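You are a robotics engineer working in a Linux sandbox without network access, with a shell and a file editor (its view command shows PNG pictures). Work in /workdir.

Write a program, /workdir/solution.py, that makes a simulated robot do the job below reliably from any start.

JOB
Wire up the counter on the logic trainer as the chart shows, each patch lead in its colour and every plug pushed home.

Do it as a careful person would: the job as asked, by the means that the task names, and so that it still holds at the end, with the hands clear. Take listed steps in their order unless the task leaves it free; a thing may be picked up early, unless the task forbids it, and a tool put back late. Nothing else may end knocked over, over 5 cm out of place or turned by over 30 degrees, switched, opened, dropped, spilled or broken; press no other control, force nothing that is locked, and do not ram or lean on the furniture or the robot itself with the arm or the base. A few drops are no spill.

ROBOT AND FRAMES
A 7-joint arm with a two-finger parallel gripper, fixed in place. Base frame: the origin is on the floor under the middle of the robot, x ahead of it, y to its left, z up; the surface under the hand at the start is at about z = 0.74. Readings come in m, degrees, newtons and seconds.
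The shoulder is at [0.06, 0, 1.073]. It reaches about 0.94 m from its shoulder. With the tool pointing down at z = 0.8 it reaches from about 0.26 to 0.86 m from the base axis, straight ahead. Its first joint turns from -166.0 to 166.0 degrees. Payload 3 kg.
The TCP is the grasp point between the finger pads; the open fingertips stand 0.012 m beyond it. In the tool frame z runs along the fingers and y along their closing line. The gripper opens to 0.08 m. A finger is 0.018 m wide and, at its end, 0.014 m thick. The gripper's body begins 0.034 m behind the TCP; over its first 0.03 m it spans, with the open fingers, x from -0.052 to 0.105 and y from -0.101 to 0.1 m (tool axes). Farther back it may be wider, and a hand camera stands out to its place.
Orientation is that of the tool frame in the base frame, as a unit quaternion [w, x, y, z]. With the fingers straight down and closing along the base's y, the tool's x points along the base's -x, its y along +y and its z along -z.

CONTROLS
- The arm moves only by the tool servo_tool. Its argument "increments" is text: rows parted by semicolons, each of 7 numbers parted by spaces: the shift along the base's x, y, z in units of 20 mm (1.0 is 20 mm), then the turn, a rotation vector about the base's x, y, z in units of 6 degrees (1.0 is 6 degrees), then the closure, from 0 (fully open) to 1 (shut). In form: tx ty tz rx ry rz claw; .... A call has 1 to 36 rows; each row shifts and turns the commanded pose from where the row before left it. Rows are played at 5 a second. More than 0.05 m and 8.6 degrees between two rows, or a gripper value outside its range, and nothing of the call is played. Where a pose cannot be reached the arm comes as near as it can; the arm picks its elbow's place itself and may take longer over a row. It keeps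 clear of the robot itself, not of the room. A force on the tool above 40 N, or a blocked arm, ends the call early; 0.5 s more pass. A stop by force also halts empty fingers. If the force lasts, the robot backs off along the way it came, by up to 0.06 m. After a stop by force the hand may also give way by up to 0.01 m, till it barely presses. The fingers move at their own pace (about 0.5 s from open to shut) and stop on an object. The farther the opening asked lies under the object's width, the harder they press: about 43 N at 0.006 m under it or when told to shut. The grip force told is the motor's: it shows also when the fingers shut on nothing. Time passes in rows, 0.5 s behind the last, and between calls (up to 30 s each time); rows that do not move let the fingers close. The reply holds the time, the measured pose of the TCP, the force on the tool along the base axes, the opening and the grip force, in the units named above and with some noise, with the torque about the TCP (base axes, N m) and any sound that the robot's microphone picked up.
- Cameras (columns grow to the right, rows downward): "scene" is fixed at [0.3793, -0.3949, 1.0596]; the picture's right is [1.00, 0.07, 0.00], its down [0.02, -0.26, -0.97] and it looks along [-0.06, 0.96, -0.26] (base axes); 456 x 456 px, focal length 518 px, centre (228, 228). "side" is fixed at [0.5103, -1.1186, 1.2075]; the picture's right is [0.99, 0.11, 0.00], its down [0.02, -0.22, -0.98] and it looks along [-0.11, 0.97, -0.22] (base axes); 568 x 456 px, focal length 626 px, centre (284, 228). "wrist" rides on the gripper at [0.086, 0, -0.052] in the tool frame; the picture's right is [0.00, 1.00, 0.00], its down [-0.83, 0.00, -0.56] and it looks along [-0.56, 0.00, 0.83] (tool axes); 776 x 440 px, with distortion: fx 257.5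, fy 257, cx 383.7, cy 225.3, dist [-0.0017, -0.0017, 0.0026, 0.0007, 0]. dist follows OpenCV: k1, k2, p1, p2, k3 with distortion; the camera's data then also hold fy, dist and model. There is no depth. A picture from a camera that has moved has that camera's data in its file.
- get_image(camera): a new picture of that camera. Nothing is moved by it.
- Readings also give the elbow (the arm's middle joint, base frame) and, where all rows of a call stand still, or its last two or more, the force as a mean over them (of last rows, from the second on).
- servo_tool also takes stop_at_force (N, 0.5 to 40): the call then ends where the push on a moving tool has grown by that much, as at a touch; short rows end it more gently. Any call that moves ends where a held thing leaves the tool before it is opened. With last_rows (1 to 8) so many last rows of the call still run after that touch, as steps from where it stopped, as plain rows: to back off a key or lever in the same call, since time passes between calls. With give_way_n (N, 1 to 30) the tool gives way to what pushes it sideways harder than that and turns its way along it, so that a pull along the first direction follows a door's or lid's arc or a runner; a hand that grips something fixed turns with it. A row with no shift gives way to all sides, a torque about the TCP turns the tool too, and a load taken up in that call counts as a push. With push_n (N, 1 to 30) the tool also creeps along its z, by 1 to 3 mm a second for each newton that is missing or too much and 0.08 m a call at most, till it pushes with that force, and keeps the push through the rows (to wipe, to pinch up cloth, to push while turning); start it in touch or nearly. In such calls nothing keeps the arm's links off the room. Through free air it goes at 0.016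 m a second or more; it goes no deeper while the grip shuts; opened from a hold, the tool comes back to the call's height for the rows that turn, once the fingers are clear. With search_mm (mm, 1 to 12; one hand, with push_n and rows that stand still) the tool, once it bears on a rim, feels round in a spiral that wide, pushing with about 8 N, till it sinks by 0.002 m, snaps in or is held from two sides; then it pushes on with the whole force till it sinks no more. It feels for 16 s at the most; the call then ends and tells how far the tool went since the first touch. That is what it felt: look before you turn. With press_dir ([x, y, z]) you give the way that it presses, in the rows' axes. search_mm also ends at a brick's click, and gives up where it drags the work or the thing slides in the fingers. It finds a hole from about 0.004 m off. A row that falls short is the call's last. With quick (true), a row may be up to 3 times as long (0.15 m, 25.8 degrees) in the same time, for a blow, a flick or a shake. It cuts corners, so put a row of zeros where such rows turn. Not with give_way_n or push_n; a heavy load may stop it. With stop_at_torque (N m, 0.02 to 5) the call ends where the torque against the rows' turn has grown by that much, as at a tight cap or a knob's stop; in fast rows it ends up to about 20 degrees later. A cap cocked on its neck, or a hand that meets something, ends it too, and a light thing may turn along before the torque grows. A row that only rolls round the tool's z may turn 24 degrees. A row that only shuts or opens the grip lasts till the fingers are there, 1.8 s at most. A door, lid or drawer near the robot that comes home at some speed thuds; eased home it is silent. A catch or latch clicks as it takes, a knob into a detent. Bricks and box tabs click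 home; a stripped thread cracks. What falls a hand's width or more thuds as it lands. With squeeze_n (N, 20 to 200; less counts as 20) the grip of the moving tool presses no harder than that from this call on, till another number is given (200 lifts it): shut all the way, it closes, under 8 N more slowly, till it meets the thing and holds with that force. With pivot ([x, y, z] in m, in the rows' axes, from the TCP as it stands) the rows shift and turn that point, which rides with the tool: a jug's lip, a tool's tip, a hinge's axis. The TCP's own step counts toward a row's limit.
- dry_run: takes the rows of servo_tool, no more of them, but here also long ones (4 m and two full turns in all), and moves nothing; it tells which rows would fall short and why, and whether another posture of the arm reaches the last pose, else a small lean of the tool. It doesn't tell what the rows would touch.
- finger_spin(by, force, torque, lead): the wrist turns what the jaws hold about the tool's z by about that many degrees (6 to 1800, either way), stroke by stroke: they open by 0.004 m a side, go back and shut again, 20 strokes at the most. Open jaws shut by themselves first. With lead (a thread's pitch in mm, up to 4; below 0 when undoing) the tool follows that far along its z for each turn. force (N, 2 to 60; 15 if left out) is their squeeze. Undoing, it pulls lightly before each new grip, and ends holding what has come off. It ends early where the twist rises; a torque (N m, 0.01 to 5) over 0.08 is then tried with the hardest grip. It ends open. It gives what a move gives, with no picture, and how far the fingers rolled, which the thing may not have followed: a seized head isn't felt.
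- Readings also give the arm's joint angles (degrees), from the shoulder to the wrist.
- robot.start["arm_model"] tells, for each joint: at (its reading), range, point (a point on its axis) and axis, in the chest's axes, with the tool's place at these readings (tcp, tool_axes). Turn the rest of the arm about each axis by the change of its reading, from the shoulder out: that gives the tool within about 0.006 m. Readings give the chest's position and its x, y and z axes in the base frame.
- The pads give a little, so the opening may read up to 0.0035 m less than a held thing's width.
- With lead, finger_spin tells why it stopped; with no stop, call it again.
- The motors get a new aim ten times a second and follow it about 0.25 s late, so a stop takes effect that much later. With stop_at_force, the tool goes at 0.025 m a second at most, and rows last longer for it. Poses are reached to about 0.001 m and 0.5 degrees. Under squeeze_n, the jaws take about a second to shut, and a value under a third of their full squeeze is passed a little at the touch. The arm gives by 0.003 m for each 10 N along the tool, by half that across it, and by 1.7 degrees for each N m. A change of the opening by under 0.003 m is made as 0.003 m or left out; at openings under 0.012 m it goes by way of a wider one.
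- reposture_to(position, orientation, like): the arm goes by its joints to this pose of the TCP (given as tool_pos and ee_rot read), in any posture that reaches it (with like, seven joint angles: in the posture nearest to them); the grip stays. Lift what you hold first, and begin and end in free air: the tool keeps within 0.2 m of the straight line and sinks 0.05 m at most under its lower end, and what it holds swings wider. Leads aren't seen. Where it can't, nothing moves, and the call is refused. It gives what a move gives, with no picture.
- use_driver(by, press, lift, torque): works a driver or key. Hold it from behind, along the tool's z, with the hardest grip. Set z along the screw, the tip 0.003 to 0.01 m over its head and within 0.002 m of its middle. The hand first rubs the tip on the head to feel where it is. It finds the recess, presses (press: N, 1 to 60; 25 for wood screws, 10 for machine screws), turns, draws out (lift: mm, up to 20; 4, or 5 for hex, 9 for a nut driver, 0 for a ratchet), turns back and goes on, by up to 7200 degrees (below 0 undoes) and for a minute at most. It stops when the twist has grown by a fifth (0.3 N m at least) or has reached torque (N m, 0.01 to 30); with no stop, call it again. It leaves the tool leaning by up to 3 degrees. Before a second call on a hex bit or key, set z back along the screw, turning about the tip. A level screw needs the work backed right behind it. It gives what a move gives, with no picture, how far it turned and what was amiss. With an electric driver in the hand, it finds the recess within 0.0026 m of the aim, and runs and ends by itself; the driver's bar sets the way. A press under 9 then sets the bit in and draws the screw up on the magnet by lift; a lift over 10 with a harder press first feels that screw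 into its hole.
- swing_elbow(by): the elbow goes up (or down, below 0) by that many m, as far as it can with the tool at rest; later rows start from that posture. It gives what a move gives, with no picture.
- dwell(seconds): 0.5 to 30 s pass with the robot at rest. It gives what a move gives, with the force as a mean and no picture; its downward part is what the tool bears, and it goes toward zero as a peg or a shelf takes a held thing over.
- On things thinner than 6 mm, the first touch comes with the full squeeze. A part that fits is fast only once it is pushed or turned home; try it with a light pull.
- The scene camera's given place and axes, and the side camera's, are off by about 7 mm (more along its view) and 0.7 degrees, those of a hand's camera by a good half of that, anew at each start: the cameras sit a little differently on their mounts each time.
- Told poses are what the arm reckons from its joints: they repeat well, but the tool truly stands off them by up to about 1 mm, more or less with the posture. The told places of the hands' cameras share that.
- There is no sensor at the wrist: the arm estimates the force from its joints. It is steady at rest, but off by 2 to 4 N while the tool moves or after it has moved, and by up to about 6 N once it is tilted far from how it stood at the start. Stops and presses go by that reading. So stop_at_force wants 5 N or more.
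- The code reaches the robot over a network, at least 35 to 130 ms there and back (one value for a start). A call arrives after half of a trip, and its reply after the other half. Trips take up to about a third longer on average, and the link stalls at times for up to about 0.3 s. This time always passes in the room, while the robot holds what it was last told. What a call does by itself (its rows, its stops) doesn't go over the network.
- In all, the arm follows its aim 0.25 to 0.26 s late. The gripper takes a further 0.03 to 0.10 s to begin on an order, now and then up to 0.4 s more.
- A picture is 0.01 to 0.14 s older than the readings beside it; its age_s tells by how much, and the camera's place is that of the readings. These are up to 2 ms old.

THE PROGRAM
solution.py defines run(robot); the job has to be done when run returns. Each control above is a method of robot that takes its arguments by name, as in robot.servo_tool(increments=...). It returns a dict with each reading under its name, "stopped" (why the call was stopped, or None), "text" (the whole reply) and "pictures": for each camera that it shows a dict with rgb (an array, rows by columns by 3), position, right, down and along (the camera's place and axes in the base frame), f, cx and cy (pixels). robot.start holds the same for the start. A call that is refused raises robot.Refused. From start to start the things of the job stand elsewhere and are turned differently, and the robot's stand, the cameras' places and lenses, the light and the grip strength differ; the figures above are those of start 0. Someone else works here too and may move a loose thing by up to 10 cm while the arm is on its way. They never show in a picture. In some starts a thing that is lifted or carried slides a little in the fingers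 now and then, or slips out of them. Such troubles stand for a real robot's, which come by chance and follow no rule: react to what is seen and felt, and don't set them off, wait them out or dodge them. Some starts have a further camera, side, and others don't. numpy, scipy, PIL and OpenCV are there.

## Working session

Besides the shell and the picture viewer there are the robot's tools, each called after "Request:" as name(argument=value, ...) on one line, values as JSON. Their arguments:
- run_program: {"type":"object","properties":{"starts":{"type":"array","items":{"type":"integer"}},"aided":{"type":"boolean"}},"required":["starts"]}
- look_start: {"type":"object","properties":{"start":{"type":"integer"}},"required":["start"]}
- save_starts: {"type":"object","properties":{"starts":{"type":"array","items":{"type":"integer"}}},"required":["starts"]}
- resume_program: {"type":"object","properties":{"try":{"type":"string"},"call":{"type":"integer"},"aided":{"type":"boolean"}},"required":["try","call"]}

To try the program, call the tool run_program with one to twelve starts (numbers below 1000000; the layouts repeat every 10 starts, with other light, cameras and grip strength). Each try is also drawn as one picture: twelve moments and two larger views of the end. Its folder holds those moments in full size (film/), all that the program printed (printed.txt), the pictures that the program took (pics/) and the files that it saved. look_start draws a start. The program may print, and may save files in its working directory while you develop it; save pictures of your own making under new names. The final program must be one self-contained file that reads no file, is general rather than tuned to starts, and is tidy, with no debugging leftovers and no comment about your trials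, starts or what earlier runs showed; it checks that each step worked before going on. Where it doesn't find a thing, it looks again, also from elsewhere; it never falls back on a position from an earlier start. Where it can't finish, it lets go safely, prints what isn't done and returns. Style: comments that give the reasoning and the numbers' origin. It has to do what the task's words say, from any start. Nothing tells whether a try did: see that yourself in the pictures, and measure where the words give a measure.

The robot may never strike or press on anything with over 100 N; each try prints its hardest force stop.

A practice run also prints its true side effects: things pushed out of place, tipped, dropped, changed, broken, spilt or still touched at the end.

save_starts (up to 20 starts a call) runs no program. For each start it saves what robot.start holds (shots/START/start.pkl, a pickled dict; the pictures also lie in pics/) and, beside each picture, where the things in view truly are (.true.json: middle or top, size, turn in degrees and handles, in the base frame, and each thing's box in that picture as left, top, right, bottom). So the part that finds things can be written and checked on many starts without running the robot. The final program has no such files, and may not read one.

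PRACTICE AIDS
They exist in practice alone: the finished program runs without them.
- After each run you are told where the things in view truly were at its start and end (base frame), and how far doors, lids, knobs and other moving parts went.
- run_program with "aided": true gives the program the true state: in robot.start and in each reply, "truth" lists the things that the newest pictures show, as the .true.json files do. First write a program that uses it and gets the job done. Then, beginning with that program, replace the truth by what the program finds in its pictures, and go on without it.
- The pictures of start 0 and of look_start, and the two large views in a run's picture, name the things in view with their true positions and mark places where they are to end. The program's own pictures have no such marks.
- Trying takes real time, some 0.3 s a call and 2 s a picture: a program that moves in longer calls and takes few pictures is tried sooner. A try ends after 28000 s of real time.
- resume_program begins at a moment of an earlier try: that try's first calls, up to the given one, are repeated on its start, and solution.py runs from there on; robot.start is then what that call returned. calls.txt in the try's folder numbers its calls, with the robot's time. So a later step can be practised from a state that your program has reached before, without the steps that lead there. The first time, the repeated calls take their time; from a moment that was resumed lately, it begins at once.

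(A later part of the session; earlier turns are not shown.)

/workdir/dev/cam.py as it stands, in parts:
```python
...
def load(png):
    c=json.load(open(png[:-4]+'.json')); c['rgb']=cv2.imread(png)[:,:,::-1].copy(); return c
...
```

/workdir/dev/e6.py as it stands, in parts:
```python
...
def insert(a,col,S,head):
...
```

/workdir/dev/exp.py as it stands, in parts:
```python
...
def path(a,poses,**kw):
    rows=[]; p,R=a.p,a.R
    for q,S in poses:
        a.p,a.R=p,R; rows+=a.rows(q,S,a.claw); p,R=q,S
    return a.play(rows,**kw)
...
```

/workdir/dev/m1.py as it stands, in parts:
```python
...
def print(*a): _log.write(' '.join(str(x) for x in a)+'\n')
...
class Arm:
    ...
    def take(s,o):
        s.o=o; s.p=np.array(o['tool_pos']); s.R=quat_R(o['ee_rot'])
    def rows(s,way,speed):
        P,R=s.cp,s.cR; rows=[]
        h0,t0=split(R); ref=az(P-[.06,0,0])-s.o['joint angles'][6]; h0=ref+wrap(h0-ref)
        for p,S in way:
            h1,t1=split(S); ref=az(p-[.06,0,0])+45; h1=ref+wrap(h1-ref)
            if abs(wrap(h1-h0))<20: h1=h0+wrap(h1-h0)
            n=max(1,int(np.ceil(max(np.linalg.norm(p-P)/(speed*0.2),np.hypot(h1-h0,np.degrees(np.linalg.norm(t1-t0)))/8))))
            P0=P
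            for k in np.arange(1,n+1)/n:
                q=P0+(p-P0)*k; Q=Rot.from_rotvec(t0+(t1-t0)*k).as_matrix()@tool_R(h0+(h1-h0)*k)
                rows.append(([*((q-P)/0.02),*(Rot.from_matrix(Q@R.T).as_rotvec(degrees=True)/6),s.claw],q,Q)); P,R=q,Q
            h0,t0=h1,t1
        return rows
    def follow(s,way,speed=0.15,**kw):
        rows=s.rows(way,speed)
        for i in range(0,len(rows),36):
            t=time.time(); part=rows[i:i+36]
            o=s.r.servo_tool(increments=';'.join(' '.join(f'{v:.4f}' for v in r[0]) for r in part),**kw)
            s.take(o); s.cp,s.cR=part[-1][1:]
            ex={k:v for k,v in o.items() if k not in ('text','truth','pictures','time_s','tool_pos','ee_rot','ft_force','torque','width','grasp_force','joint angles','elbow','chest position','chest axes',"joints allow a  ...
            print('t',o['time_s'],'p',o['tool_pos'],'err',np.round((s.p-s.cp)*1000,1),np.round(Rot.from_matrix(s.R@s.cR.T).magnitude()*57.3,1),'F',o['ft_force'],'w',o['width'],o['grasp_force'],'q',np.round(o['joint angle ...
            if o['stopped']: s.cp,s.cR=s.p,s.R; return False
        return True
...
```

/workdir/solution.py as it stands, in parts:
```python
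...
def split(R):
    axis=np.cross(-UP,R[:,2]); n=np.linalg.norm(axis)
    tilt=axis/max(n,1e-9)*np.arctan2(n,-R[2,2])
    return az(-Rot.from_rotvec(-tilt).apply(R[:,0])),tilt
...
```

View /workdir/view/a.png

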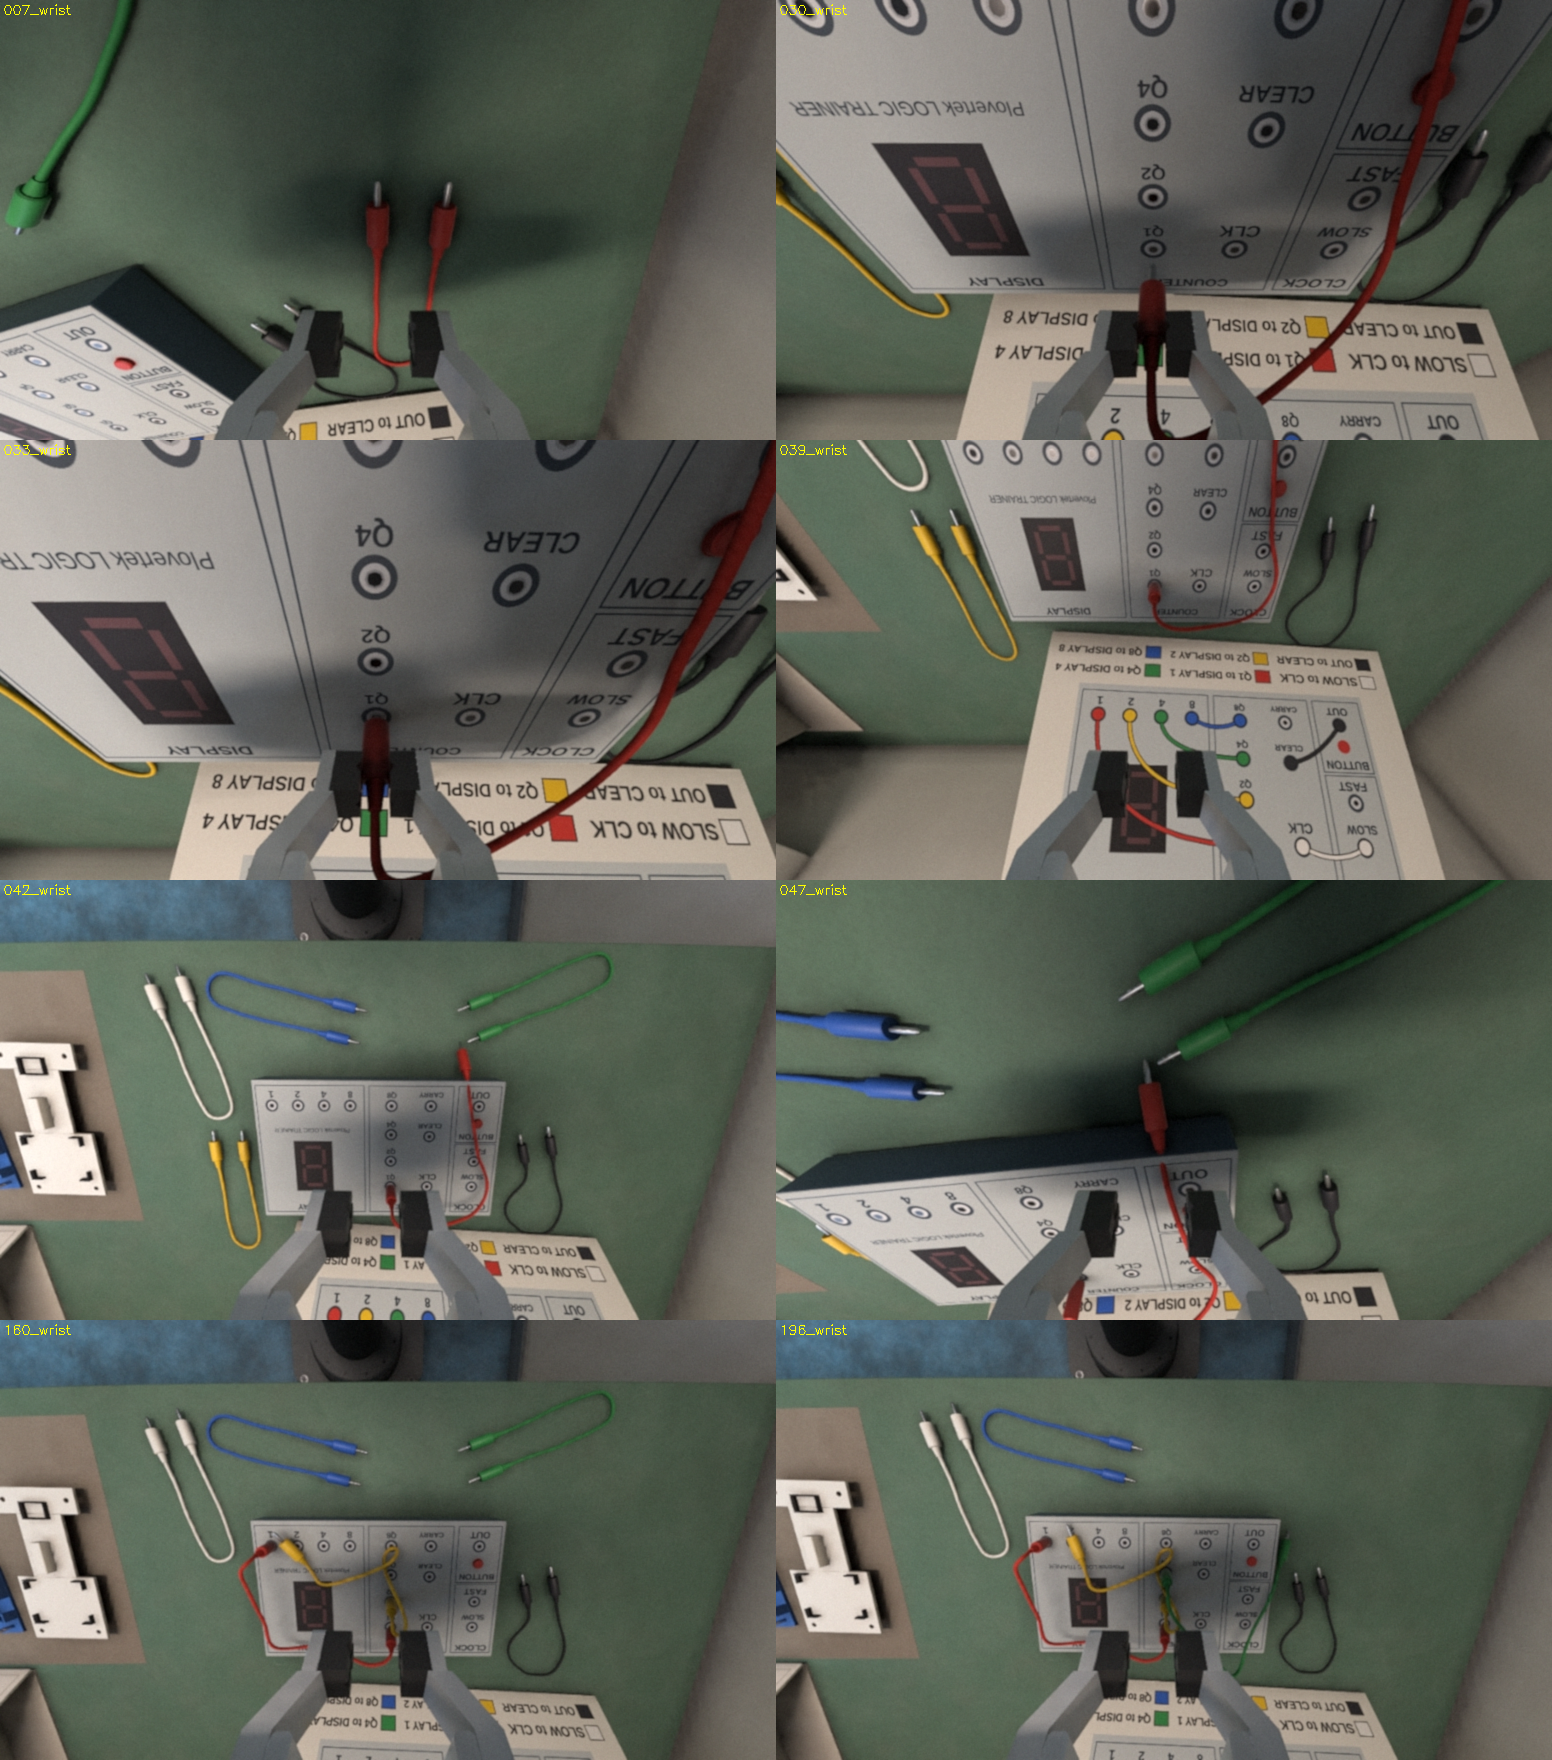

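```bash
cd /workdir; grep -h -B1 -A1 'heard' runs/*/log.txt | cut -c1-220; grep -c . runs/008_start0/log.txt; grep -h 'stopped' runs/008_start0/log.txt | cut -c1-330
```

```text
## in 5 c [ 2.5  0.  10.4] d [0.04 0.01 1.  ] beta 2 F [ 2.   0.3 -2.5] w 0.0111 | [([119.0, -54.0, 21.0], -100, 89), ([-14.0, 45.0, 15.0], -87, 89)]
t 76.5 p [0.4056, 0.3474, 0.7952] err [0.6 0.7 7.6] 0.0 F [-5.0, -5.6, 20.7] w 0.0111 43.2 q [ 87.  28. -36. 136.  42.  25. -30.] 5.2s {'heard': 'snap'}
## pushed c [ 2.3  0.1 10.2] d [0.04 0.   1.  ] beta 2 F [  7.   -0.5 -20.9] w 0.0111 | [([119.0, -54.0, 11.0], -100, 89), ([-14.0, 45.0, 15.0], -87, 89)]
--
## in 5 c [-1.4  1.  19.7] d [0.12 0.01 0.99] beta 7 F [-0.1 -0.9 -3.9] w 0.0108 | [([-15.0, 12.0, 21.0], -100, 89), ([-89.0, 107.0, -25.0], 42, 18)]
t 118.8 p [0.3552, 0.485, 0.8039] err [0.3 0.9 8. ] 0.4 F [-0.8, -2.3, 17.5] w 0.0108 44.1 q [112.  44. -50. 122.  60.  35. -25.] 5.3s {'heard': 'snap'}
## pushed c [-1.3  0.9 19.2] d [0.13 0.   0.99] beta 7 F [  0.3  -1.1 -17.6] w 0.0108 | [([-15.0, 12.0, 11.0], -100, 89), ([-75.0, 117.0, -25.0], 45, 18)]
198
t 133.2 p [0.3806, 0.6073, 0.792] err [ 0.1  3.3 29.9] 1.1 F [-1.9, 0.3, 0.2] w 0.0257 0.2 q [  89.   51.  -31.   92.   34.   45. -137.] 3.5s {'stopped': 'stopped in row 4: the force on the tool passed its limit at 40 N (the readings are from after the stop); the commanded pose is now the measured one', 'stops so far': '1, the h
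t 163.2 p [0.4111, 0.3943, 0.7887] err [ 1.1  1.9 10.3] 4.3 F [-1.7, -1.7, 4.9] w 0.002 43.0 q [ 78.  66. -45.  77.  33. 107. -18.] 8.4s {'stopped': 'stopped in row 6: the force on the tool passed its limit at 42 N (the readings are from after the stop); the commanded pose is now the measured one', 'stops so far': '2, the hardes
t 164.4 p [0.4107, 0.3961, 0.7886] err [ 0.7  3.7 27.2] 4.3 F [-2.8, 0.1, 5.8] w 0.002 43.3 q [ 78.  66. -44.  77.  33. 107. -18.] 5.7s {'stopped': 'stopped in row 4: the force on the tool passed its limit at 60 N (the readings are from after the stop); the commanded pose is now the measured one', 'stops so far': '3, the hardest
t 166.1 p [0.412, 0.3968, 0.7885] err [ 2.   4.4 19.1] 4.1 F [-2.2, -0.6, 8.0] w 0.002 42.9 q [ 78.  66. -44.  76.  32. 107. -18.] 6.0s {'stopped': 'stopped in row 3: the force on the tool passed its limit at 45 N (the readings are from after the stop); the commanded pose is now the measured one', 'stops so far': '4, the hardest
t 208.6 p [0.3327, 0.46, 0.8114] err [ 1.9 -0.4 14.1] 0.6 F [-4.2, -2.7, 2.2] w 0.0105 38.2 q [120.  44. -56. 128.  62.  38. -26.] 5.7s {'stopped': 'stopped in row 5: the force on the tool passed its limit at 40 N (the readings are from after the stop); the commanded pose is now the measured one', 'stops so far': '5, the hardest
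t 224.2 p [0.2071, 0.5493, 0.7857] err [-0.1  3.1 18. ] 1.5 F [-1.5, 0.7, 0.9] w 0.0255 0.0 q [ 110.   38.  -34.  119.   36.   34. -133.] 2.6s {'stopped': 'stopped in row 4: the force on the tool passed its limit at 43 N (the readings are from after the stop); the commanded pose is now the measured one', 'stops so far': '6, the 
t 225.9 p [0.2069, 0.5505, 0.7827] err [-0.3  4.3 23. ] 1.1 F [-1.3, 1.5, -1.4] w 0.0254 0.0 q [ 110.   39.  -33.  118.   34.   35. -132.] 4.1s {'stopped': 'stopped in row 6: the force on the tool passed its limit at 49 N (the readings are from after the stop); the commanded pose is now the measured one', 'stops so far': '7, the
```

```bash
mkdir -p /workdir/src; cd /workdir/src; cat > a_base.py <<'E'
import cv2
import numpy as np
from scipy.optimize import least_squares
from scipy.spatial.transform import Rotation

# Lengths are in mm and angles in degrees. Once the trainer is found, all places are in its frame:
# origin in the middle of the panel, x to the right, y towards the chart, z up from the panel's face.
UP = np.array([0.0, 0.0, 1.0])

# The trainer, measured in calibrated pictures of its panel.
SOCKETS = {'SLOW': (-112, 45), 'FAST': (-112, 12), 'OUT': (-112, -55), 'CLK': (-58, 45),
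           'CLEAR': (-58, -19), 'CARRY': (-58, -55), 'Q1': (-14, 45), 'Q2': (-14, 12),
           'Q4': (-14, -21), 'Q8': (-14, -55), '8': (32, -55), '4': (61, -55), '2': (90, -55),
           '1': (119, -55)}
SOCKETS = {name: np.array([x, y, 0.0]) for name, (x, y) in SOCKETS.items()}
HALF = np.array([140.0, 85.0])      # half the case's length and depth
TABLE = -34.0                       # the table top lies the case's height under the panel
SHOULDER = np.array([60.0, 0.0, 0.0])   # foot of the first joint's axis, base frame


class Trouble(Exception):
    """A step did not work; the caller looks again and starts the step over."""


def unit(v):
    return v / np.maximum(np.linalg.norm(v, axis=-1, keepdims=True), 1e-9)


def azimuth(v):
    return np.degrees(np.arctan2(v[1], v[0]))


def wrap(angle):
    return (angle + 180) % 360 - 180


def level(angle):
    """The level unit vector of that azimuth."""
    return np.array([np.cos(np.radians(angle)), np.sin(np.radians(angle)), 0.0])


def turn(vector):
    """The rotation matrix of a rotation vector in degrees."""
    return Rotation.from_rotvec(vector, degrees=True).as_matrix()


def hand(side, lean=0.0):
    """Axes of a hand that points down, with its camera (+x) at the azimuth side. A positive lean
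    swings the fingers towards that azimuth, which lifts the camera."""
    x = level(side)
    y = np.cross(-UP, x)
    return turn(y * lean) @ np.column_stack([x, y, -UP])


def side_and_tilt(axes):
    """Splits the hand's axes into the azimuth of its camera and a tilt (a rotation vector)."""
    pivot = np.cross(-UP, axes[:, 2])
    tilt = unit(pivot) * np.degrees(np.arctan2(np.linalg.norm(pivot), -axes[2, 2]))
    return azimuth(turn(-tilt) @ axes[:, 0]), tilt


class Frame:
    """A level frame, given by its origin and its yaw in the base frame."""

    def __init__(self, origin=(0, 0, 0), yaw=0.0):
        self.origin, self.yaw, self.axes = np.array(origin, float), yaw, turn(UP * yaw)

    def to_base(self, points):
        return self.origin + points @ self.axes.T

    def from_base(self, points):
        return (points - self.origin) @ self.axes


class Arm:
    """Moves the tool, and tells its readings, in a frame of choice."""

    def __init__(self, robot):
        self.robot, self.reading, self.frame = robot, robot.start, Frame()
        self.opening = 80.0
        self.heard = ''

    @property
    def place(self):
        return self.frame.from_base(np.array(self.reading['tool_pos']) * 1000)

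    @property
    def axes(self):
        w, x, y, z = self.reading['ee_rot']
        return self.frame.axes.T @ Rotation.from_quat([x, y, z, w]).as_matrix()

    @property
    def force(self):
        return np.array(self.reading['ft_force']) @ self.frame.axes

    @property
    def width(self):
        return self.reading['width'] * 1000

    def bearing(self, place):
        """Azimuth of a place as seen from the shoulder, base frame."""
        return azimuth(self.frame.to_base(place) - SHOULDER)

    def wrist_angle(self, place, side, near=-45.0):
        """The last joint's angle with the elbow straight up. Its range is -209..119, so of the
        equal angles the one nearest to -45 is best; the elbow's swing bridges the 32 degree gap."""
        return near + wrap(self.bearing(place) - (side + self.frame.yaw + 180) - near)

    def play(self, steps, **options):
        """Plays (shift, rotation vector) steps; tells whether they all ran."""
        rows = [' '.join(f'{v:.4f}' for v in (*(self.frame.axes @ shift / 20),
                                              *(self.frame.axes @ spin / 6), 1 - self.opening / 80))
                for shift, spin in steps]
        for first in range(0, len(rows), 36):
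            self.reading = self.robot.servo_tool(increments=';'.join(rows[first:first + 36]), **options)
            self.heard += str(self.reading.get('heard') or '')
            if self.reading['stopped']:
                return False
        return True

    def follow(self, poses, speed=150.0, **options):
        """Goes through (place, axes) poses in straight lines, rolling the way the wrist allows."""
        place, axes = self.place, self.axes
        side, tilt = side_and_tilt(axes)
        wrist = self.wrist_angle(place, side, self.reading['joint angles'][6])
        steps = []
        for goal, goal_axes in poses:
            goal_side, goal_tilt = side_and_tilt(goal_axes)
            small = abs(wrap(goal_side - side)) < 20
            goal_wrist = self.wrist_angle(goal, goal_side, wrist if small else -45.0)
            roll = wrap(self.bearing(goal) - self.bearing(place)) - (goal_wrist - wrist)
            # A row lasts 0.2 s and may turn by 8.6 degrees.
            count = int(max(np.linalg.norm(goal - place) / (0.2 * speed),
                            np.hypot(roll, np.linalg.norm(goal_tilt - tilt)) / 8)) + 1
            for share in np.arange(1, count + 1) / count:
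                then = turn(tilt + (goal_tilt - tilt) * share) @ hand(side + roll * share)
                steps.append(((goal - place) / count,
                              Rotation.from_matrix(then @ axes.T).as_rotvec(degrees=True)))
                axes = then
            place, side, tilt, wrist = goal, goal_side, goal_tilt, goal_wrist
        return self.play(steps, **options)

    def move(self, place, axes=None, speed=150.0, **options):
        return self.follow([(np.array(place, float), self.axes if axes is None else axes)], speed, **options)

    def shift(self, by, speed=100.0, **options):
        """Shifts the commanded pose, which under a load lies ahead of the measured one."""
        count = int(np.linalg.norm(by) / (0.2 * speed)) + 1
        return self.play([(np.array(by) / count, np.zeros(3))] * count, **options)

    def grip(self, opening, **options):
        self.opening = opening
        self.shift(np.zeros(3), **options)

    def reposture(self, place, axes):
        """Goes to a pose with the elbow straight up; rolling the tool in rows lets it wander."""
        x, y, z, w = Rotation.from_matrix(self.frame.axes @ axes).as_quat()
        like = [self.bearing(place), 10, 0, 120, 0, 50, self.wrist_angle(place, side_and_tilt(axes)[0])]
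        try:
            self.reading = self.robot.reposture_to(position=(self.frame.to_base(place) / 1000).tolist(),
                                                   orientation=[w, x, y, z], like=[float(a) for a in like])
        except self.robot.Refused:
            self.move(place, axes)


class View:
    """A picture with its camera's pose in a frame. The mount is the camera's error on the hand:
    a shift and a rotation vector in the camera's own axes."""

    def __init__(self, picture, frame=Frame(), mount=np.zeros(6)):
        self.picture, self.rgb = picture, picture['rgb']
        left, _, right = np.linalg.svd([picture['right'], picture['down'], picture['along']])
        told = left @ right
        self.place = frame.from_base(np.array(picture['position']) * 1000 + mount[:3] @ told)
        self.axes = turn(mount[3:]) @ told @ frame.axes
        self.focal = np.array([picture['f'], picture.get('fy', picture['f'])])
        self.centre = np.array([picture['cx'], picture['cy']])
        self.dist = np.array(picture.get('dist', np.zeros(5)), float)

    def project(self, points):
        seen = (points - self.place) @ self.axes.T
        flat = np.clip(seen[..., :2] / np.maximum(seen[..., 2:], 1e-3), -3, 3)
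        x, y = flat[..., 0], flat[..., 1]
        k1, k2, p1, p2, _ = self.dist
        r2 = x * x + y * y
        gain = 1 + k1 * r2 + k2 * r2 * r2
        return np.stack([x * gain + 2 * p1 * x * y + p2 * (r2 + 2 * x * x),
                         y * gain + 2 * p2 * x * y + p1 * (r2 + 2 * y * y)], -1) * self.focal + self.centre

    def sample(self, image, points):
        """The image's values at a (rows, columns, 3) array of points; zero outside the picture."""
        return cv2.remap(image, self.project(points).astype(np.float32), None, cv2.INTER_LINEAR)


def grid(middle, count, step):
    """Level square grid of points, count steps to each side; x runs along the rows."""
    ticks = np.arange(-count, count + 1) * step
    return middle + np.stack([*np.meshgrid(ticks, ticks), np.zeros((len(ticks), len(ticks)))], -1)


def ring_scores(view, middle, count, step):
    """How well a socket's printed ring (6.2 mm in radius) fits at each point of a level grid."""
    margin = int(9 / step)
    radius = np.linalg.norm(grid(np.zeros(3), margin, step), axis=-1)
    ring = -np.exp(-((radius - 6.2) / 1.2) ** 2).astype(np.float32)
    mask = ((radius > 3.6) & (radius < 8.8)).astype(np.float32)
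    plan = view.sample(view.rgb.mean(2, dtype=np.float32), grid(middle, count + margin, step))
    scores = cv2.matchTemplate(plan, ring, cv2.TM_CCOEFF_NORMED, mask=mask)
    return np.where(np.abs(scores) <= 1, scores, 0)


def locate_ring(view, near, reach):
    """The middle of the socket ring within reach of a place, or None."""
    step = 0.25
    count = int(reach / step)
    scores = ring_scores(view, near, count, step)
    row, column = np.unravel_index(scores.argmax(), scores.shape)
    if scores[row, column] < 0.7 or not (0 < row < 2 * count and 0 < column < 2 * count):
        return None
    peak = [(a - c) / (2 * (a + c - 2 * b) - 1e-9) for a, b, c in
            (scores[row, column - 1:column + 2], scores[row - 1:row + 2, column])]
    return near + step * np.array([column - count + peak[0], row - count + peak[1], 0])


def spot_trainer(view, height):
    """Searches a picture for the pattern of the sockets; gives its mean fit and the panel's frame."""
    middle = np.r_[view.place[:2] + view.axes[2, :2] * 250, height]
    reach, rim = 400, 135          # mm searched to each side; the farthest socket from the middle
    scores = cv2.dilate(np.maximum(ring_scores(view, middle, reach + rim, 1.0), 0) ** 2, np.ones((5, 5)))
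    size = 2 * reach + 1
    pattern = np.array(list(SOCKETS.values()))
    best = (0.0, Frame())
    for yaw in np.arange(0, 360, 1.5):
        corners = np.round(pattern @ turn(UP * yaw).T).astype(int)[:, :2] + rim
        total = sum(scores[y:y + size, x:x + size] for x, y in corners)
        row, column = np.unravel_index(total.argmax(), total.shape)
        if total[row, column] / len(pattern) > best[0]:
            best = (total[row, column] / len(pattern), Frame(middle + [column - reach, row - reach, 0], wrap(yaw)))
    return best


def adjust(pictures, frame, mount, reaches):
    """Fits the panel's frame and the camera's mount to the socket rings in the pictures."""
    for reach in reaches:
        sightings = []
        for picture in pictures:
            view = View(picture, frame, mount)
            pairs = [(socket, locate_ring(view, socket, reach)) for socket in SOCKETS.values()]
            pairs = np.array([pair for pair in pairs if pair[1] is not None])
            if len(pairs):
                sightings.append((picture, pairs[:, 0], view.project(pairs[:, 1])))
        if sum(len(sockets) for _, sockets, _ in sightings) < 5 * len(pictures):
            raise Trouble('too few sockets are seen')

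        def errors(x):
            # The weak pull on the mount keeps it sane while there are few views.
            return np.concatenate([(View(picture, Frame(x[:3], x[3]), x[4:]).project(sockets) - pixels).ravel()
                                   for picture, sockets, pixels in sightings] + [x[4:] * [.1, .1, .1, .5, .5, .5]])

        x = least_squares(errors, np.r_[frame.origin, frame.yaw, mount], loss='soft_l1', f_scale=0.5).x
        frame, mount = Frame(x[:3], x[3]), x[4:]
    return frame, mount
E
cat > x_dbg.py <<'E'

import time, pickle
_log=open('log.txt','w',buffering=1)
def log(*a): _log.write(' '.join(str(np.round(x,1).tolist() if isinstance(x,np.ndarray) else (round(float(x),2) if isinstance(x,(float,np.floating)) else x)) for x in a)+'\n')
_SKIP=('text','truth','pictures','time_s','tool_pos','ee_rot','ft_force','torque','width','grasp_force','joint angles','elbow','chest position','chest axes',"joints allow a turn about the tool's z of",'mean force','stops so far')
class Spy:
    def __init__(s,r): s.r=r; s.start=r.start; s.Refused=r.Refused; s.arm=None; s.truth=[]; s.n=0; s.t0=time.time()
    def __getattr__(s,name):
        f=getattr(s.r,name)
        def call(**kw):
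            s.n+=1; o=f(**kw); s.truth=o.get('truth',s.truth)
            if 'tool_pos' in o and s.arm:
                old=s.arm.reading; s.arm.reading=o; sd,tl=side_and_tilt(s.arm.axes)
                log(' ',s.n,name[:4],o['time_s'],s.arm.place,round(sd),round(np.linalg.norm(tl)),'F',s.arm.force,'w',s.arm.width,'q',np.round(o['joint angles']).astype(int).tolist(),f'{time.time()-s.t0:.0f}s',{k:v for k,v in kw.items() if k not in('increments','position','orientation','like')} or '',{k:str(v)[:150] for k,v in o.items() if k not in _SKIP and v} or '')
                s.arm.reading=old
            return o
        return call
def true_plugs(arm,col):
    out=[]
    for t in arm.robot.truth:
        if t['name']==col+' patch plug':
            y,ti=np.radians(t['yaw']),np.radians(t.get('tilt',0))
            out.append((arm.frame.from_base(np.array(t['centre'])*1000),np.array([np.sin(y)*np.sin(ti),-np.cos(y)*np.sin(ti),-np.cos(ti)])@arm.frame.axes))
    return out
def inhand(a,col,tag=''):
    ps=true_plugs(a,col)
    if not ps: log('##',tag,'not seen'); return
    c,d=min(ps,key=lambda q:np.linalg.norm(q[0]-a.place))
    cl=a.axes.T@(c-a.place); dl=a.axes.T@d
    log('##',tag,'c',cl,'beta',np.degrees(np.arctan2(dl[0],dl[2])),'gam',np.degrees(np.arcsin(dl[1])),'|',[(np.round(c,1).tolist(),round(azimuth(d)),round(np.degrees(np.arcsin(-d[2])))) for c,d in ps])
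    return cl,dl
E
cat > /workdir/dev/t1.py <<'E'
import sys,pickle,time; sys.path.insert(0,'/workdir/src')
from a_base import *
for i in range(20):
    s=pickle.load(open(f'/workdir/shots/{i}/start.pkl','rb')); t=time.time()
    sc,f=spot_trainer(View(s['pictures']['wrist']),774.)
    print(i,round(sc,2),f.origin.round(),f.yaw,round(time.time()-t,1))
E
python /workdir/dev/t1.py
```

```text
0 0.73 [364. 461. 774.] -46.5 0.7
1 0.51 [345. 605. 774.] -54.0 0.6
2 0.64 [378. 486. 774.] -51.0 0.6
3 0.23 [309. 566. 774.] -43.5 0.6
4 0.52 [578. 291. 774.] -82.5 0.7
5 0.76 [246. 609. 774.] -45.0 0.6
6 0.72 [407. 549. 774.] -51.0 0.6
7 0.15 [335. 505. 774.] -42.0 0.6
8 0.26 [281. 546. 774.] -48.0 0.7
9 0.25 [366. 509. 774.] -51.0 0.6
10 0.73 [357. 471. 774.] -45.0 0.6
11 0.61 [346. 609. 774.] -55.5 0.6
12 0.79 [362. 493. 774.] -49.5 0.7
13 0.3 [310. 573. 774.] -43.5 0.6
14 0.26 [569. 301. 774.] -82.5 0.6
15 0.26 [239. 605. 774.] -45.0 0.6
16 0.42 [406. 548. 774.] -51.0 0.7
17 0.48 [331. 511. 774.] -42.0 0.6
18 0.3 [281. 553. 774.] -48.0 0.6
19 0.74 [381. 508. 774.] -49.5 0.6
```

```bash
cd /workdir/src; cat > b_cal.py <<'E'


def take(arm, mount=np.zeros(6)):
    return View(arm.robot.get_image(camera='wrist')['pictures']['wrist'], arm.frame, mount)


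def find_trainer(arm):
    """Sets the arm's frame on the trainer's panel; gives the wrist camera's mount."""
    height = 740 - TABLE
    picture, first = arm.robot.start['pictures']['wrist'], arm.bearing(arm.place)
    for swing in (0, -30, 30, -60, 60, None):
        # A glimpse of a few sockets is followed up from above, where a true find fits by over 0.4.
        fit, frame = spot_trainer(View(picture), height)
        if fit > 0.12 and abs(wrap(frame.yaw + 90 - azimuth(frame.origin - SHOULDER))) < 75:
            arm.frame = frame
            arm.reposture(np.array([0, -60, 280]), hand(-90, 20))
            picture = take(arm).picture
            fit, arm.frame = spot_trainer(View(picture), height)
            if fit > 0.4:
                break
        arm.frame = Frame()
        if swing is None:
            raise Trouble('the trainer is not found')
        arm.reposture(SHOULDER + 450 * level(first + swing) + 1080 * UP, hand(first + swing + 180, 10))
        picture = take(arm).picture
    # Rolling the hand tells the camera's sideways error from the panel's place; leaning it and
    # changing the height tell the rest.
    pictures, mount = [picture], np.zeros(6)
    for place, side, lean in (((0, -50, 110), -90, 25), ((20, 10, 90), -130, 0),
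                              ((-40, -10, 90), 0, 0), ((0, -80, 100), 90, 0)):
        arm.move(place, hand(side, lean))
        pictures.append(take(arm).picture)
    arm.frame, mount = adjust(pictures, arm.frame, mount, (10, 5, 2.5))
    return mount
E
cat > /workdir/dev/e7.py <<'E'

def pick(a,c,d,lean=0,back=4):
    R=hand(azimuth(d),lean); g=c-d*back-R[:,2]*6
    low=min((g+R@[x,0,12])[2] for x in(-9,9)); g=g+UP*max(0,TABLE+1.5-low)
    a.opening=26; a.reposture(g+UP*130,R); a.move(g+UP*60,R); take(a)
    a.move(g+UP*8,R,80); a.move(g,R,20); a.grip(0,squeeze_n=20)
    return R.T@(c-a.place),R.T@d
def pivot(a,W,side,cl,dl,back=4):
    e=level(side); b0=np.degrees(np.arctan2(dl[0],dl[2])); t0=-max(0,b0-68); L=25+back; cor=(cl-dl*back)*[1,0,1]; ps=[]
    for k in np.linspace(0,1,16):
        ph=np.radians((b0+t0)*(1-k)); R=hand(side,t0*(1-k))
        tip=W+e*(1.0*np.sin(ph)-1.5*np.cos(ph)**4)+UP*(-7+2*k)
        ps.append((tip-L*(e*np.sin(ph)-UP*np.cos(ph))-R@cor,R))
    a.move(ps[0][0]-e*12+UP*45,ps[0][1]); a.move(ps[0][0]-e*4,ps[0][1],80); take(a); inhand(a,COL,'start')
    a.follow(ps,30); inhand(a,COL,'pivoted'); tip=a.axes.T@(W-2*e-a.place); log('## tip x by wall',tip)
    a.follow([(a.place-e*5,a.axes),(a.place-e*5+UP*40,a.axes)],80); a.grip(0,squeeze_n=200)
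def run(robot):
    global COL
    robot=Spy(robot); a=robot.arm=Arm(robot); mount=find_trainer(a)
    log('## frame',a.frame.origin,a.frame.yaw,'mount',(mount*10))
    COL='green'
    a.reposture(np.array([0,-60,200]),hand(-90,20)); take(a)
    for col in 'red yellow green blue white black'.split(): log(col,[(np.round(c,1).tolist(),round(azimuth(d))) for c,d in true_plugs(a,col)])
    c,d=max(true_plugs(a,COL),key=lambda p:p[0][1])
    cl,dl=pick(a,c,d,0); a.shift(UP*50); take(a); cl2=inhand(a,COL,'picked'); log('planned',cl,dl)
    pivot(a,np.array([-60,-85,0.]),90,cl,dl); take(a); inhand(a,COL,'after')
    a.move([61,-110,280],hand(90)); robot.dwell(seconds=1.0); robot.get_image(camera='scene'); inhand(a,COL,'hang')
    a.move([61,-110,170],hand(90)); robot.get_image(camera='scene'); inhand(a,COL,'lay')
    S=SOCKETS['4']; R=hand(90)
    a.move(S+UP*55,R,80); robot.get_image(camera='scene'); inhand(a,COL,'laid')
    for off in [(0,0),(1.5,0),(0,2),(-2.5,-1.5)]:
        take(a); cl,dl=inhand(a,COL,f'== test {off}'); tip=cl+25*dl
        P=S+[*off,0]-R@tip
        a.move(P+UP*6,R,50); a.move(P+UP*2,R,30); take(a)
        a.heard=''; a.play([(np.zeros(3),np.zeros(3))]*3,push_n=25,search_mm=4,press_dir=[0,0,-1]); log(a.reading['text'][:600] if off==(1.5,0) else '')
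        inhand(a,COL,'pushed '+a.heard); take(a)
        if off[0]<0: break
        for k in range(5): a.shift(UP*4,30)
        a.shift(UP*15)
    a.grip(17); a.shift(UP*120); take(a); inhand(a,COL,'end')
E
cat a_base.py b_cal.py x_dbg.py ../dev/e7.py > ../solution.py
```

```text
(no output)
```

Request:
run_program(starts=[0,2,4,7], aided=true)

```text
start 0: the program ran to its end; ended at 107 s after 79 calls; force stops 0; side effects: none; picture: runs/009_start0/film.png
truly, at the start (base frame, m): white patch lead middle [0.444, 0.257, 0.742]; white patch plug middle [0.381, 0.189, 0.746], turned -32.0 degrees; white patch plug middle [0.411, 0.17, 0.746], turned -32.0 degrees; black patch lead middle [0.271, 0.685, 0.742]; black patch plug middle [0.204, 0.625, 0.746], turned -28.0 degrees; black patch plug middle [0.236, 0.608, 0.746], turned -28.0 degrees; red patch lead middle [0.179, 0.688, 0.742]; red patch plug middle [0.089, 0.666, 0.746], turned -65.0 degrees; red patch plug middle [0.104, 0.633, 0.746], turned -65.0 degrees; yellow patch lead middle [0.562, 0.406, 0.742]; yellow patch plug middle [0.486, 0.353, 0.746], turned -45.0 degrees; yellow patch plug middle [0.512, 0.328, 0.746], turned -45.0 degrees; green patch lead middle [0.083, 0.481, 0.742]; green patch plug middle [0.16, 0.429, 0.746], turned 67.0 degrees; green patch plug middle [0.174, 0.462, 0.746], turned 67.0 degrees; blue patch lead middle [0.331, 0.258, 0.742]
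truly, at the end (base frame, m): white patch lead middle [0.444, 0.257, 0.742]; white patch plug middle [0.381, 0.189, 0.746], turned -32.0 degrees; white patch plug middle [0.411, 0.17, 0.746], turned -32.0 degrees; black patch lead middle [0.271, 0.685, 0.742]; black patch plug middle [0.204, 0.625, 0.746], turned -28.0 degrees; black patch plug middle [0.236, 0.608, 0.746], turned -28.0 degrees; red patch lead middle [0.179, 0.688, 0.742]; red patch plug middle [0.089, 0.666, 0.746], turned -65.0 degrees; red patch plug middle [0.104, 0.633, 0.746], turned -65.0 degrees; yellow patch lead middle [0.562, 0.406, 0.742]; yellow patch plug middle [0.486, 0.353, 0.746], turned -45.0 degrees; yellow patch plug middle [0.512, 0.328, 0.746], turned -45.0 degrees; green patch lead middle [0.37, 0.316, 0.815]; green patch plug middle [0.298, 0.313, 0.749], turned 131.0 degrees; green patch plug middle [0.356, 0.381, 0.787], turned 122.0 degrees; blue patch lead middle [0.329, 0.258, 0.742]

start 2: the program ran to its end; ended at 142 s after 79 calls; force stops 0; side effects: none; picture: runs/009_start2/film.png
truly, at the start (base frame, m): white patch lead middle [0.595, 0.304, 0.742]; white patch plug middle [0.528, 0.239, 0.746], turned -35.0 degrees; white patch plug middle [0.558, 0.219, 0.746], turned -35.0 degrees; black patch lead middle [0.258, 0.619, 0.743]; black patch plug middle [0.166, 0.605, 0.746], turned -70.0 degrees; black patch plug middle [0.178, 0.571, 0.746], turned -70.0 degrees; red patch lead middle [0.163, 0.761, 0.742]; red patch plug middle [0.091, 0.702, 0.746], turned -39.0 degrees; red patch plug middle [0.119, 0.679, 0.746], turned -39.0 degrees; yellow patch lead middle [0.623, 0.454, 0.742]; yellow patch plug middle [0.571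, 0.413, 0.746], turned -48.0 degrees; yellow patch plug middle [0.596, 0.387, 0.746], turned -48.0 degrees; green patch lead middle [0.157, 0.456, 0.742]; green patch plug middle [0.223, 0.39, 0.746], turned 56.0 degrees; green patch plug middle [0.243, 0.42, 0.746], turned 56.0 degrees; blue patch lead middle [0.414, 0.306, 0.742]
truly, at the end (base frame, m): white patch lead middle [0.595, 0.304, 0.742]; white patch plug middle [0.528, 0.239, 0.746], turned -35.0 degrees; white patch plug middle [0.558, 0.219, 0.746], turned -35.0 degrees; black patch lead middle [0.257, 0.619, 0.743]; black patch plug middle [0.166, 0.605, 0.746], turned -70.0 degrees; black patch plug middle [0.178, 0.571, 0.746], turned -70.0 degrees; red patch lead middle [0.163, 0.761, 0.742]; red patch plug middle [0.091, 0.702, 0.746], turned -39.0 degrees; red patch plug middle [0.119, 0.679, 0.746], turned -39.0 degrees; yellow patch lead middle [0.623, 0.454, 0.742]; yellow patch plug middle [0.571, 0.413, 0.746], turned -48.0 degrees; yellow patch plug middle [0.596, 0.387, 0.746], turned -48.0 degrees; green patch lead middle [0.288, 0.338, 0.752]; green patch plug middle [0.298, 0.426, 0.746], turned -173.0 degrees; green patch plug middle [0.347, 0.397, 0.78], turned 129.0 degrees; blue patch lead middle [0.414, 0.306, 0.743]

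start 4: the program ran to its end; ended at 118 s after 79 calls; force stops 0; side effects: none; picture: runs/009_start4/film.png
truly, at the start (base frame, m): white patch lead middle [0.509, 0.002, 0.742]; white patch plug middle [0.429, 0.048, 0.746], turned -109.0 degrees; white patch plug middle [0.417, 0.015, 0.746], turned -109.0 degrees; black patch lead middle [0.635, 0.498, 0.742]; black patch plug middle [0.544, 0.516, 0.746], turned -90.0 degrees; black patch plug middle [0.544, 0.48, 0.746], turned -90.0 degrees; red patch lead middle [0.495, 0.57, 0.742]; red patch plug middle [0.404, 0.588, 0.746], turned -90.0 degrees; red patch plug middle [0.404, 0.552, 0.746], turned -90.0 degrees; yellow patch lead middle [0.684, 0.105, 0.742]; yellow patch plug middle [0.59, 0.121, 0.746], turned -72.0 degrees; yellow patch plug middle [0.601, 0.087, 0.746], turned -72.0 degrees; green patch lead middle [0.439, 0.458, 0.742]; green patch plug middle [0.395, 0.376, 0.746], turned -17.0 degrees; green patch plug middle [0.429, 0.365, 0.746], turned -17.0 degrees; blue patch lead middle [0.418, 0.088, 0.742]
truly, at the end (base frame, m): white patch lead middle [0.509, 0.002, 0.742]; white patch plug middle [0.429, 0.048, 0.746], turned -109.0 degrees; white patch plug middle [0.417, 0.015, 0.746], turned -109.0 degrees; black patch lead middle [0.635, 0.498, 0.742]; black patch plug middle [0.544, 0.516, 0.746], turned -90.0 degrees; black patch plug middle [0.544, 0.48, 0.746], turned -90.0 degrees; red patch lead middle [0.495, 0.57, 0.742]; red patch plug middle [0.404, 0.588, 0.746], turned -90.0 degrees; red patch plug middle [0.404, 0.552, 0.746], turned -90.0 degrees; yellow patch lead middle [0.684, 0.105, 0.742]; yellow patch plug middle [0.59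, 0.121, 0.746], turned -72.0 degrees; yellow patch plug middle [0.601, 0.087, 0.746], turned -72.0 degrees; green patch lead middle [0.44, 0.221, 0.755]; green patch plug middle [0.464, 0.302, 0.746], turned 176.0 degrees; green patch plug middle [0.507, 0.241, 0.78], turned 69.0 degrees; blue patch lead middle [0.418, 0.088, 0.742]

start 7: the program ran to its end; ended at 121 s after 79 calls; force stops 0; side effects: none; picture: runs/009_start7/film.png
truly, at the start (base frame, m): white patch lead middle [0.537, 0.262, 0.742]; white patch plug middle [0.445, 0.253, 0.746], turned -73.0 degrees; white patch plug middle [0.455, 0.219, 0.746], turned -73.0 degrees; black patch lead middle [0.124, 0.663, 0.742]; black patch plug middle [0.085, 0.578, 0.746], turned -14.0 degrees; black patch plug middle [0.12, 0.57, 0.746], turned -14.0 degrees; red patch lead middle [0.207, 0.811, 0.742]; red patch plug middle [0.117, 0.786, 0.746], turned -64.0 degrees; red patch plug middle [0.133, 0.754, 0.746], turned -64.0 degrees; yellow patch lead middle [0.461, 0.337, 0.742]; yellow patch plug middle [0.377, 0.298, 0.746], turned -54.0 degrees; yellow patch plug middle [0.398, 0.269, 0.746], turned -54.0 degrees; green patch lead middle [0.08, 0.495, 0.742]; green patch plug middle [0.161, 0.449, 0.746], turned 71.0 degrees; green patch plug middle [0.172, 0.483, 0.746], turned 71.0 degrees; blue patch lead middle [0.344, 0.306, 0.742]
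truly, at the end (base frame, m): white patch lead middle [0.537, 0.262, 0.742]; white patch plug middle [0.445, 0.253, 0.746], turned -73.0 degrees; white patch plug middle [0.455, 0.219, 0.746], turned -73.0 degrees; black patch lead middle [0.124, 0.663, 0.742]; black patch plug middle [0.085, 0.578, 0.746], turned -14.0 degrees; black patch plug middle [0.12, 0.57, 0.746], turned -14.0 degrees; red patch lead middle [0.207, 0.811, 0.742]; red patch plug middle [0.117, 0.786, 0.746], turned -64.0 degrees; red patch plug middle [0.133, 0.754, 0.746], turned -64.0 degrees; yellow patch lead middle [0.461, 0.337, 0.742]; yellow patch plug middle [0.377, 0.298, 0.746], turned -54.0 degrees; yellow patch plug middle [0.398, 0.269, 0.746], turned -54.0 degrees; green patch lead middle [0.35, 0.34, 0.765]; green patch plug middle [0.302, 0.327, 0.749], turned -64.0 degrees; green patch plug middle [0.321, 0.412, 0.78], turned 150.0 degrees; blue patch lead middle [0.344, 0.306, 0.742]
```

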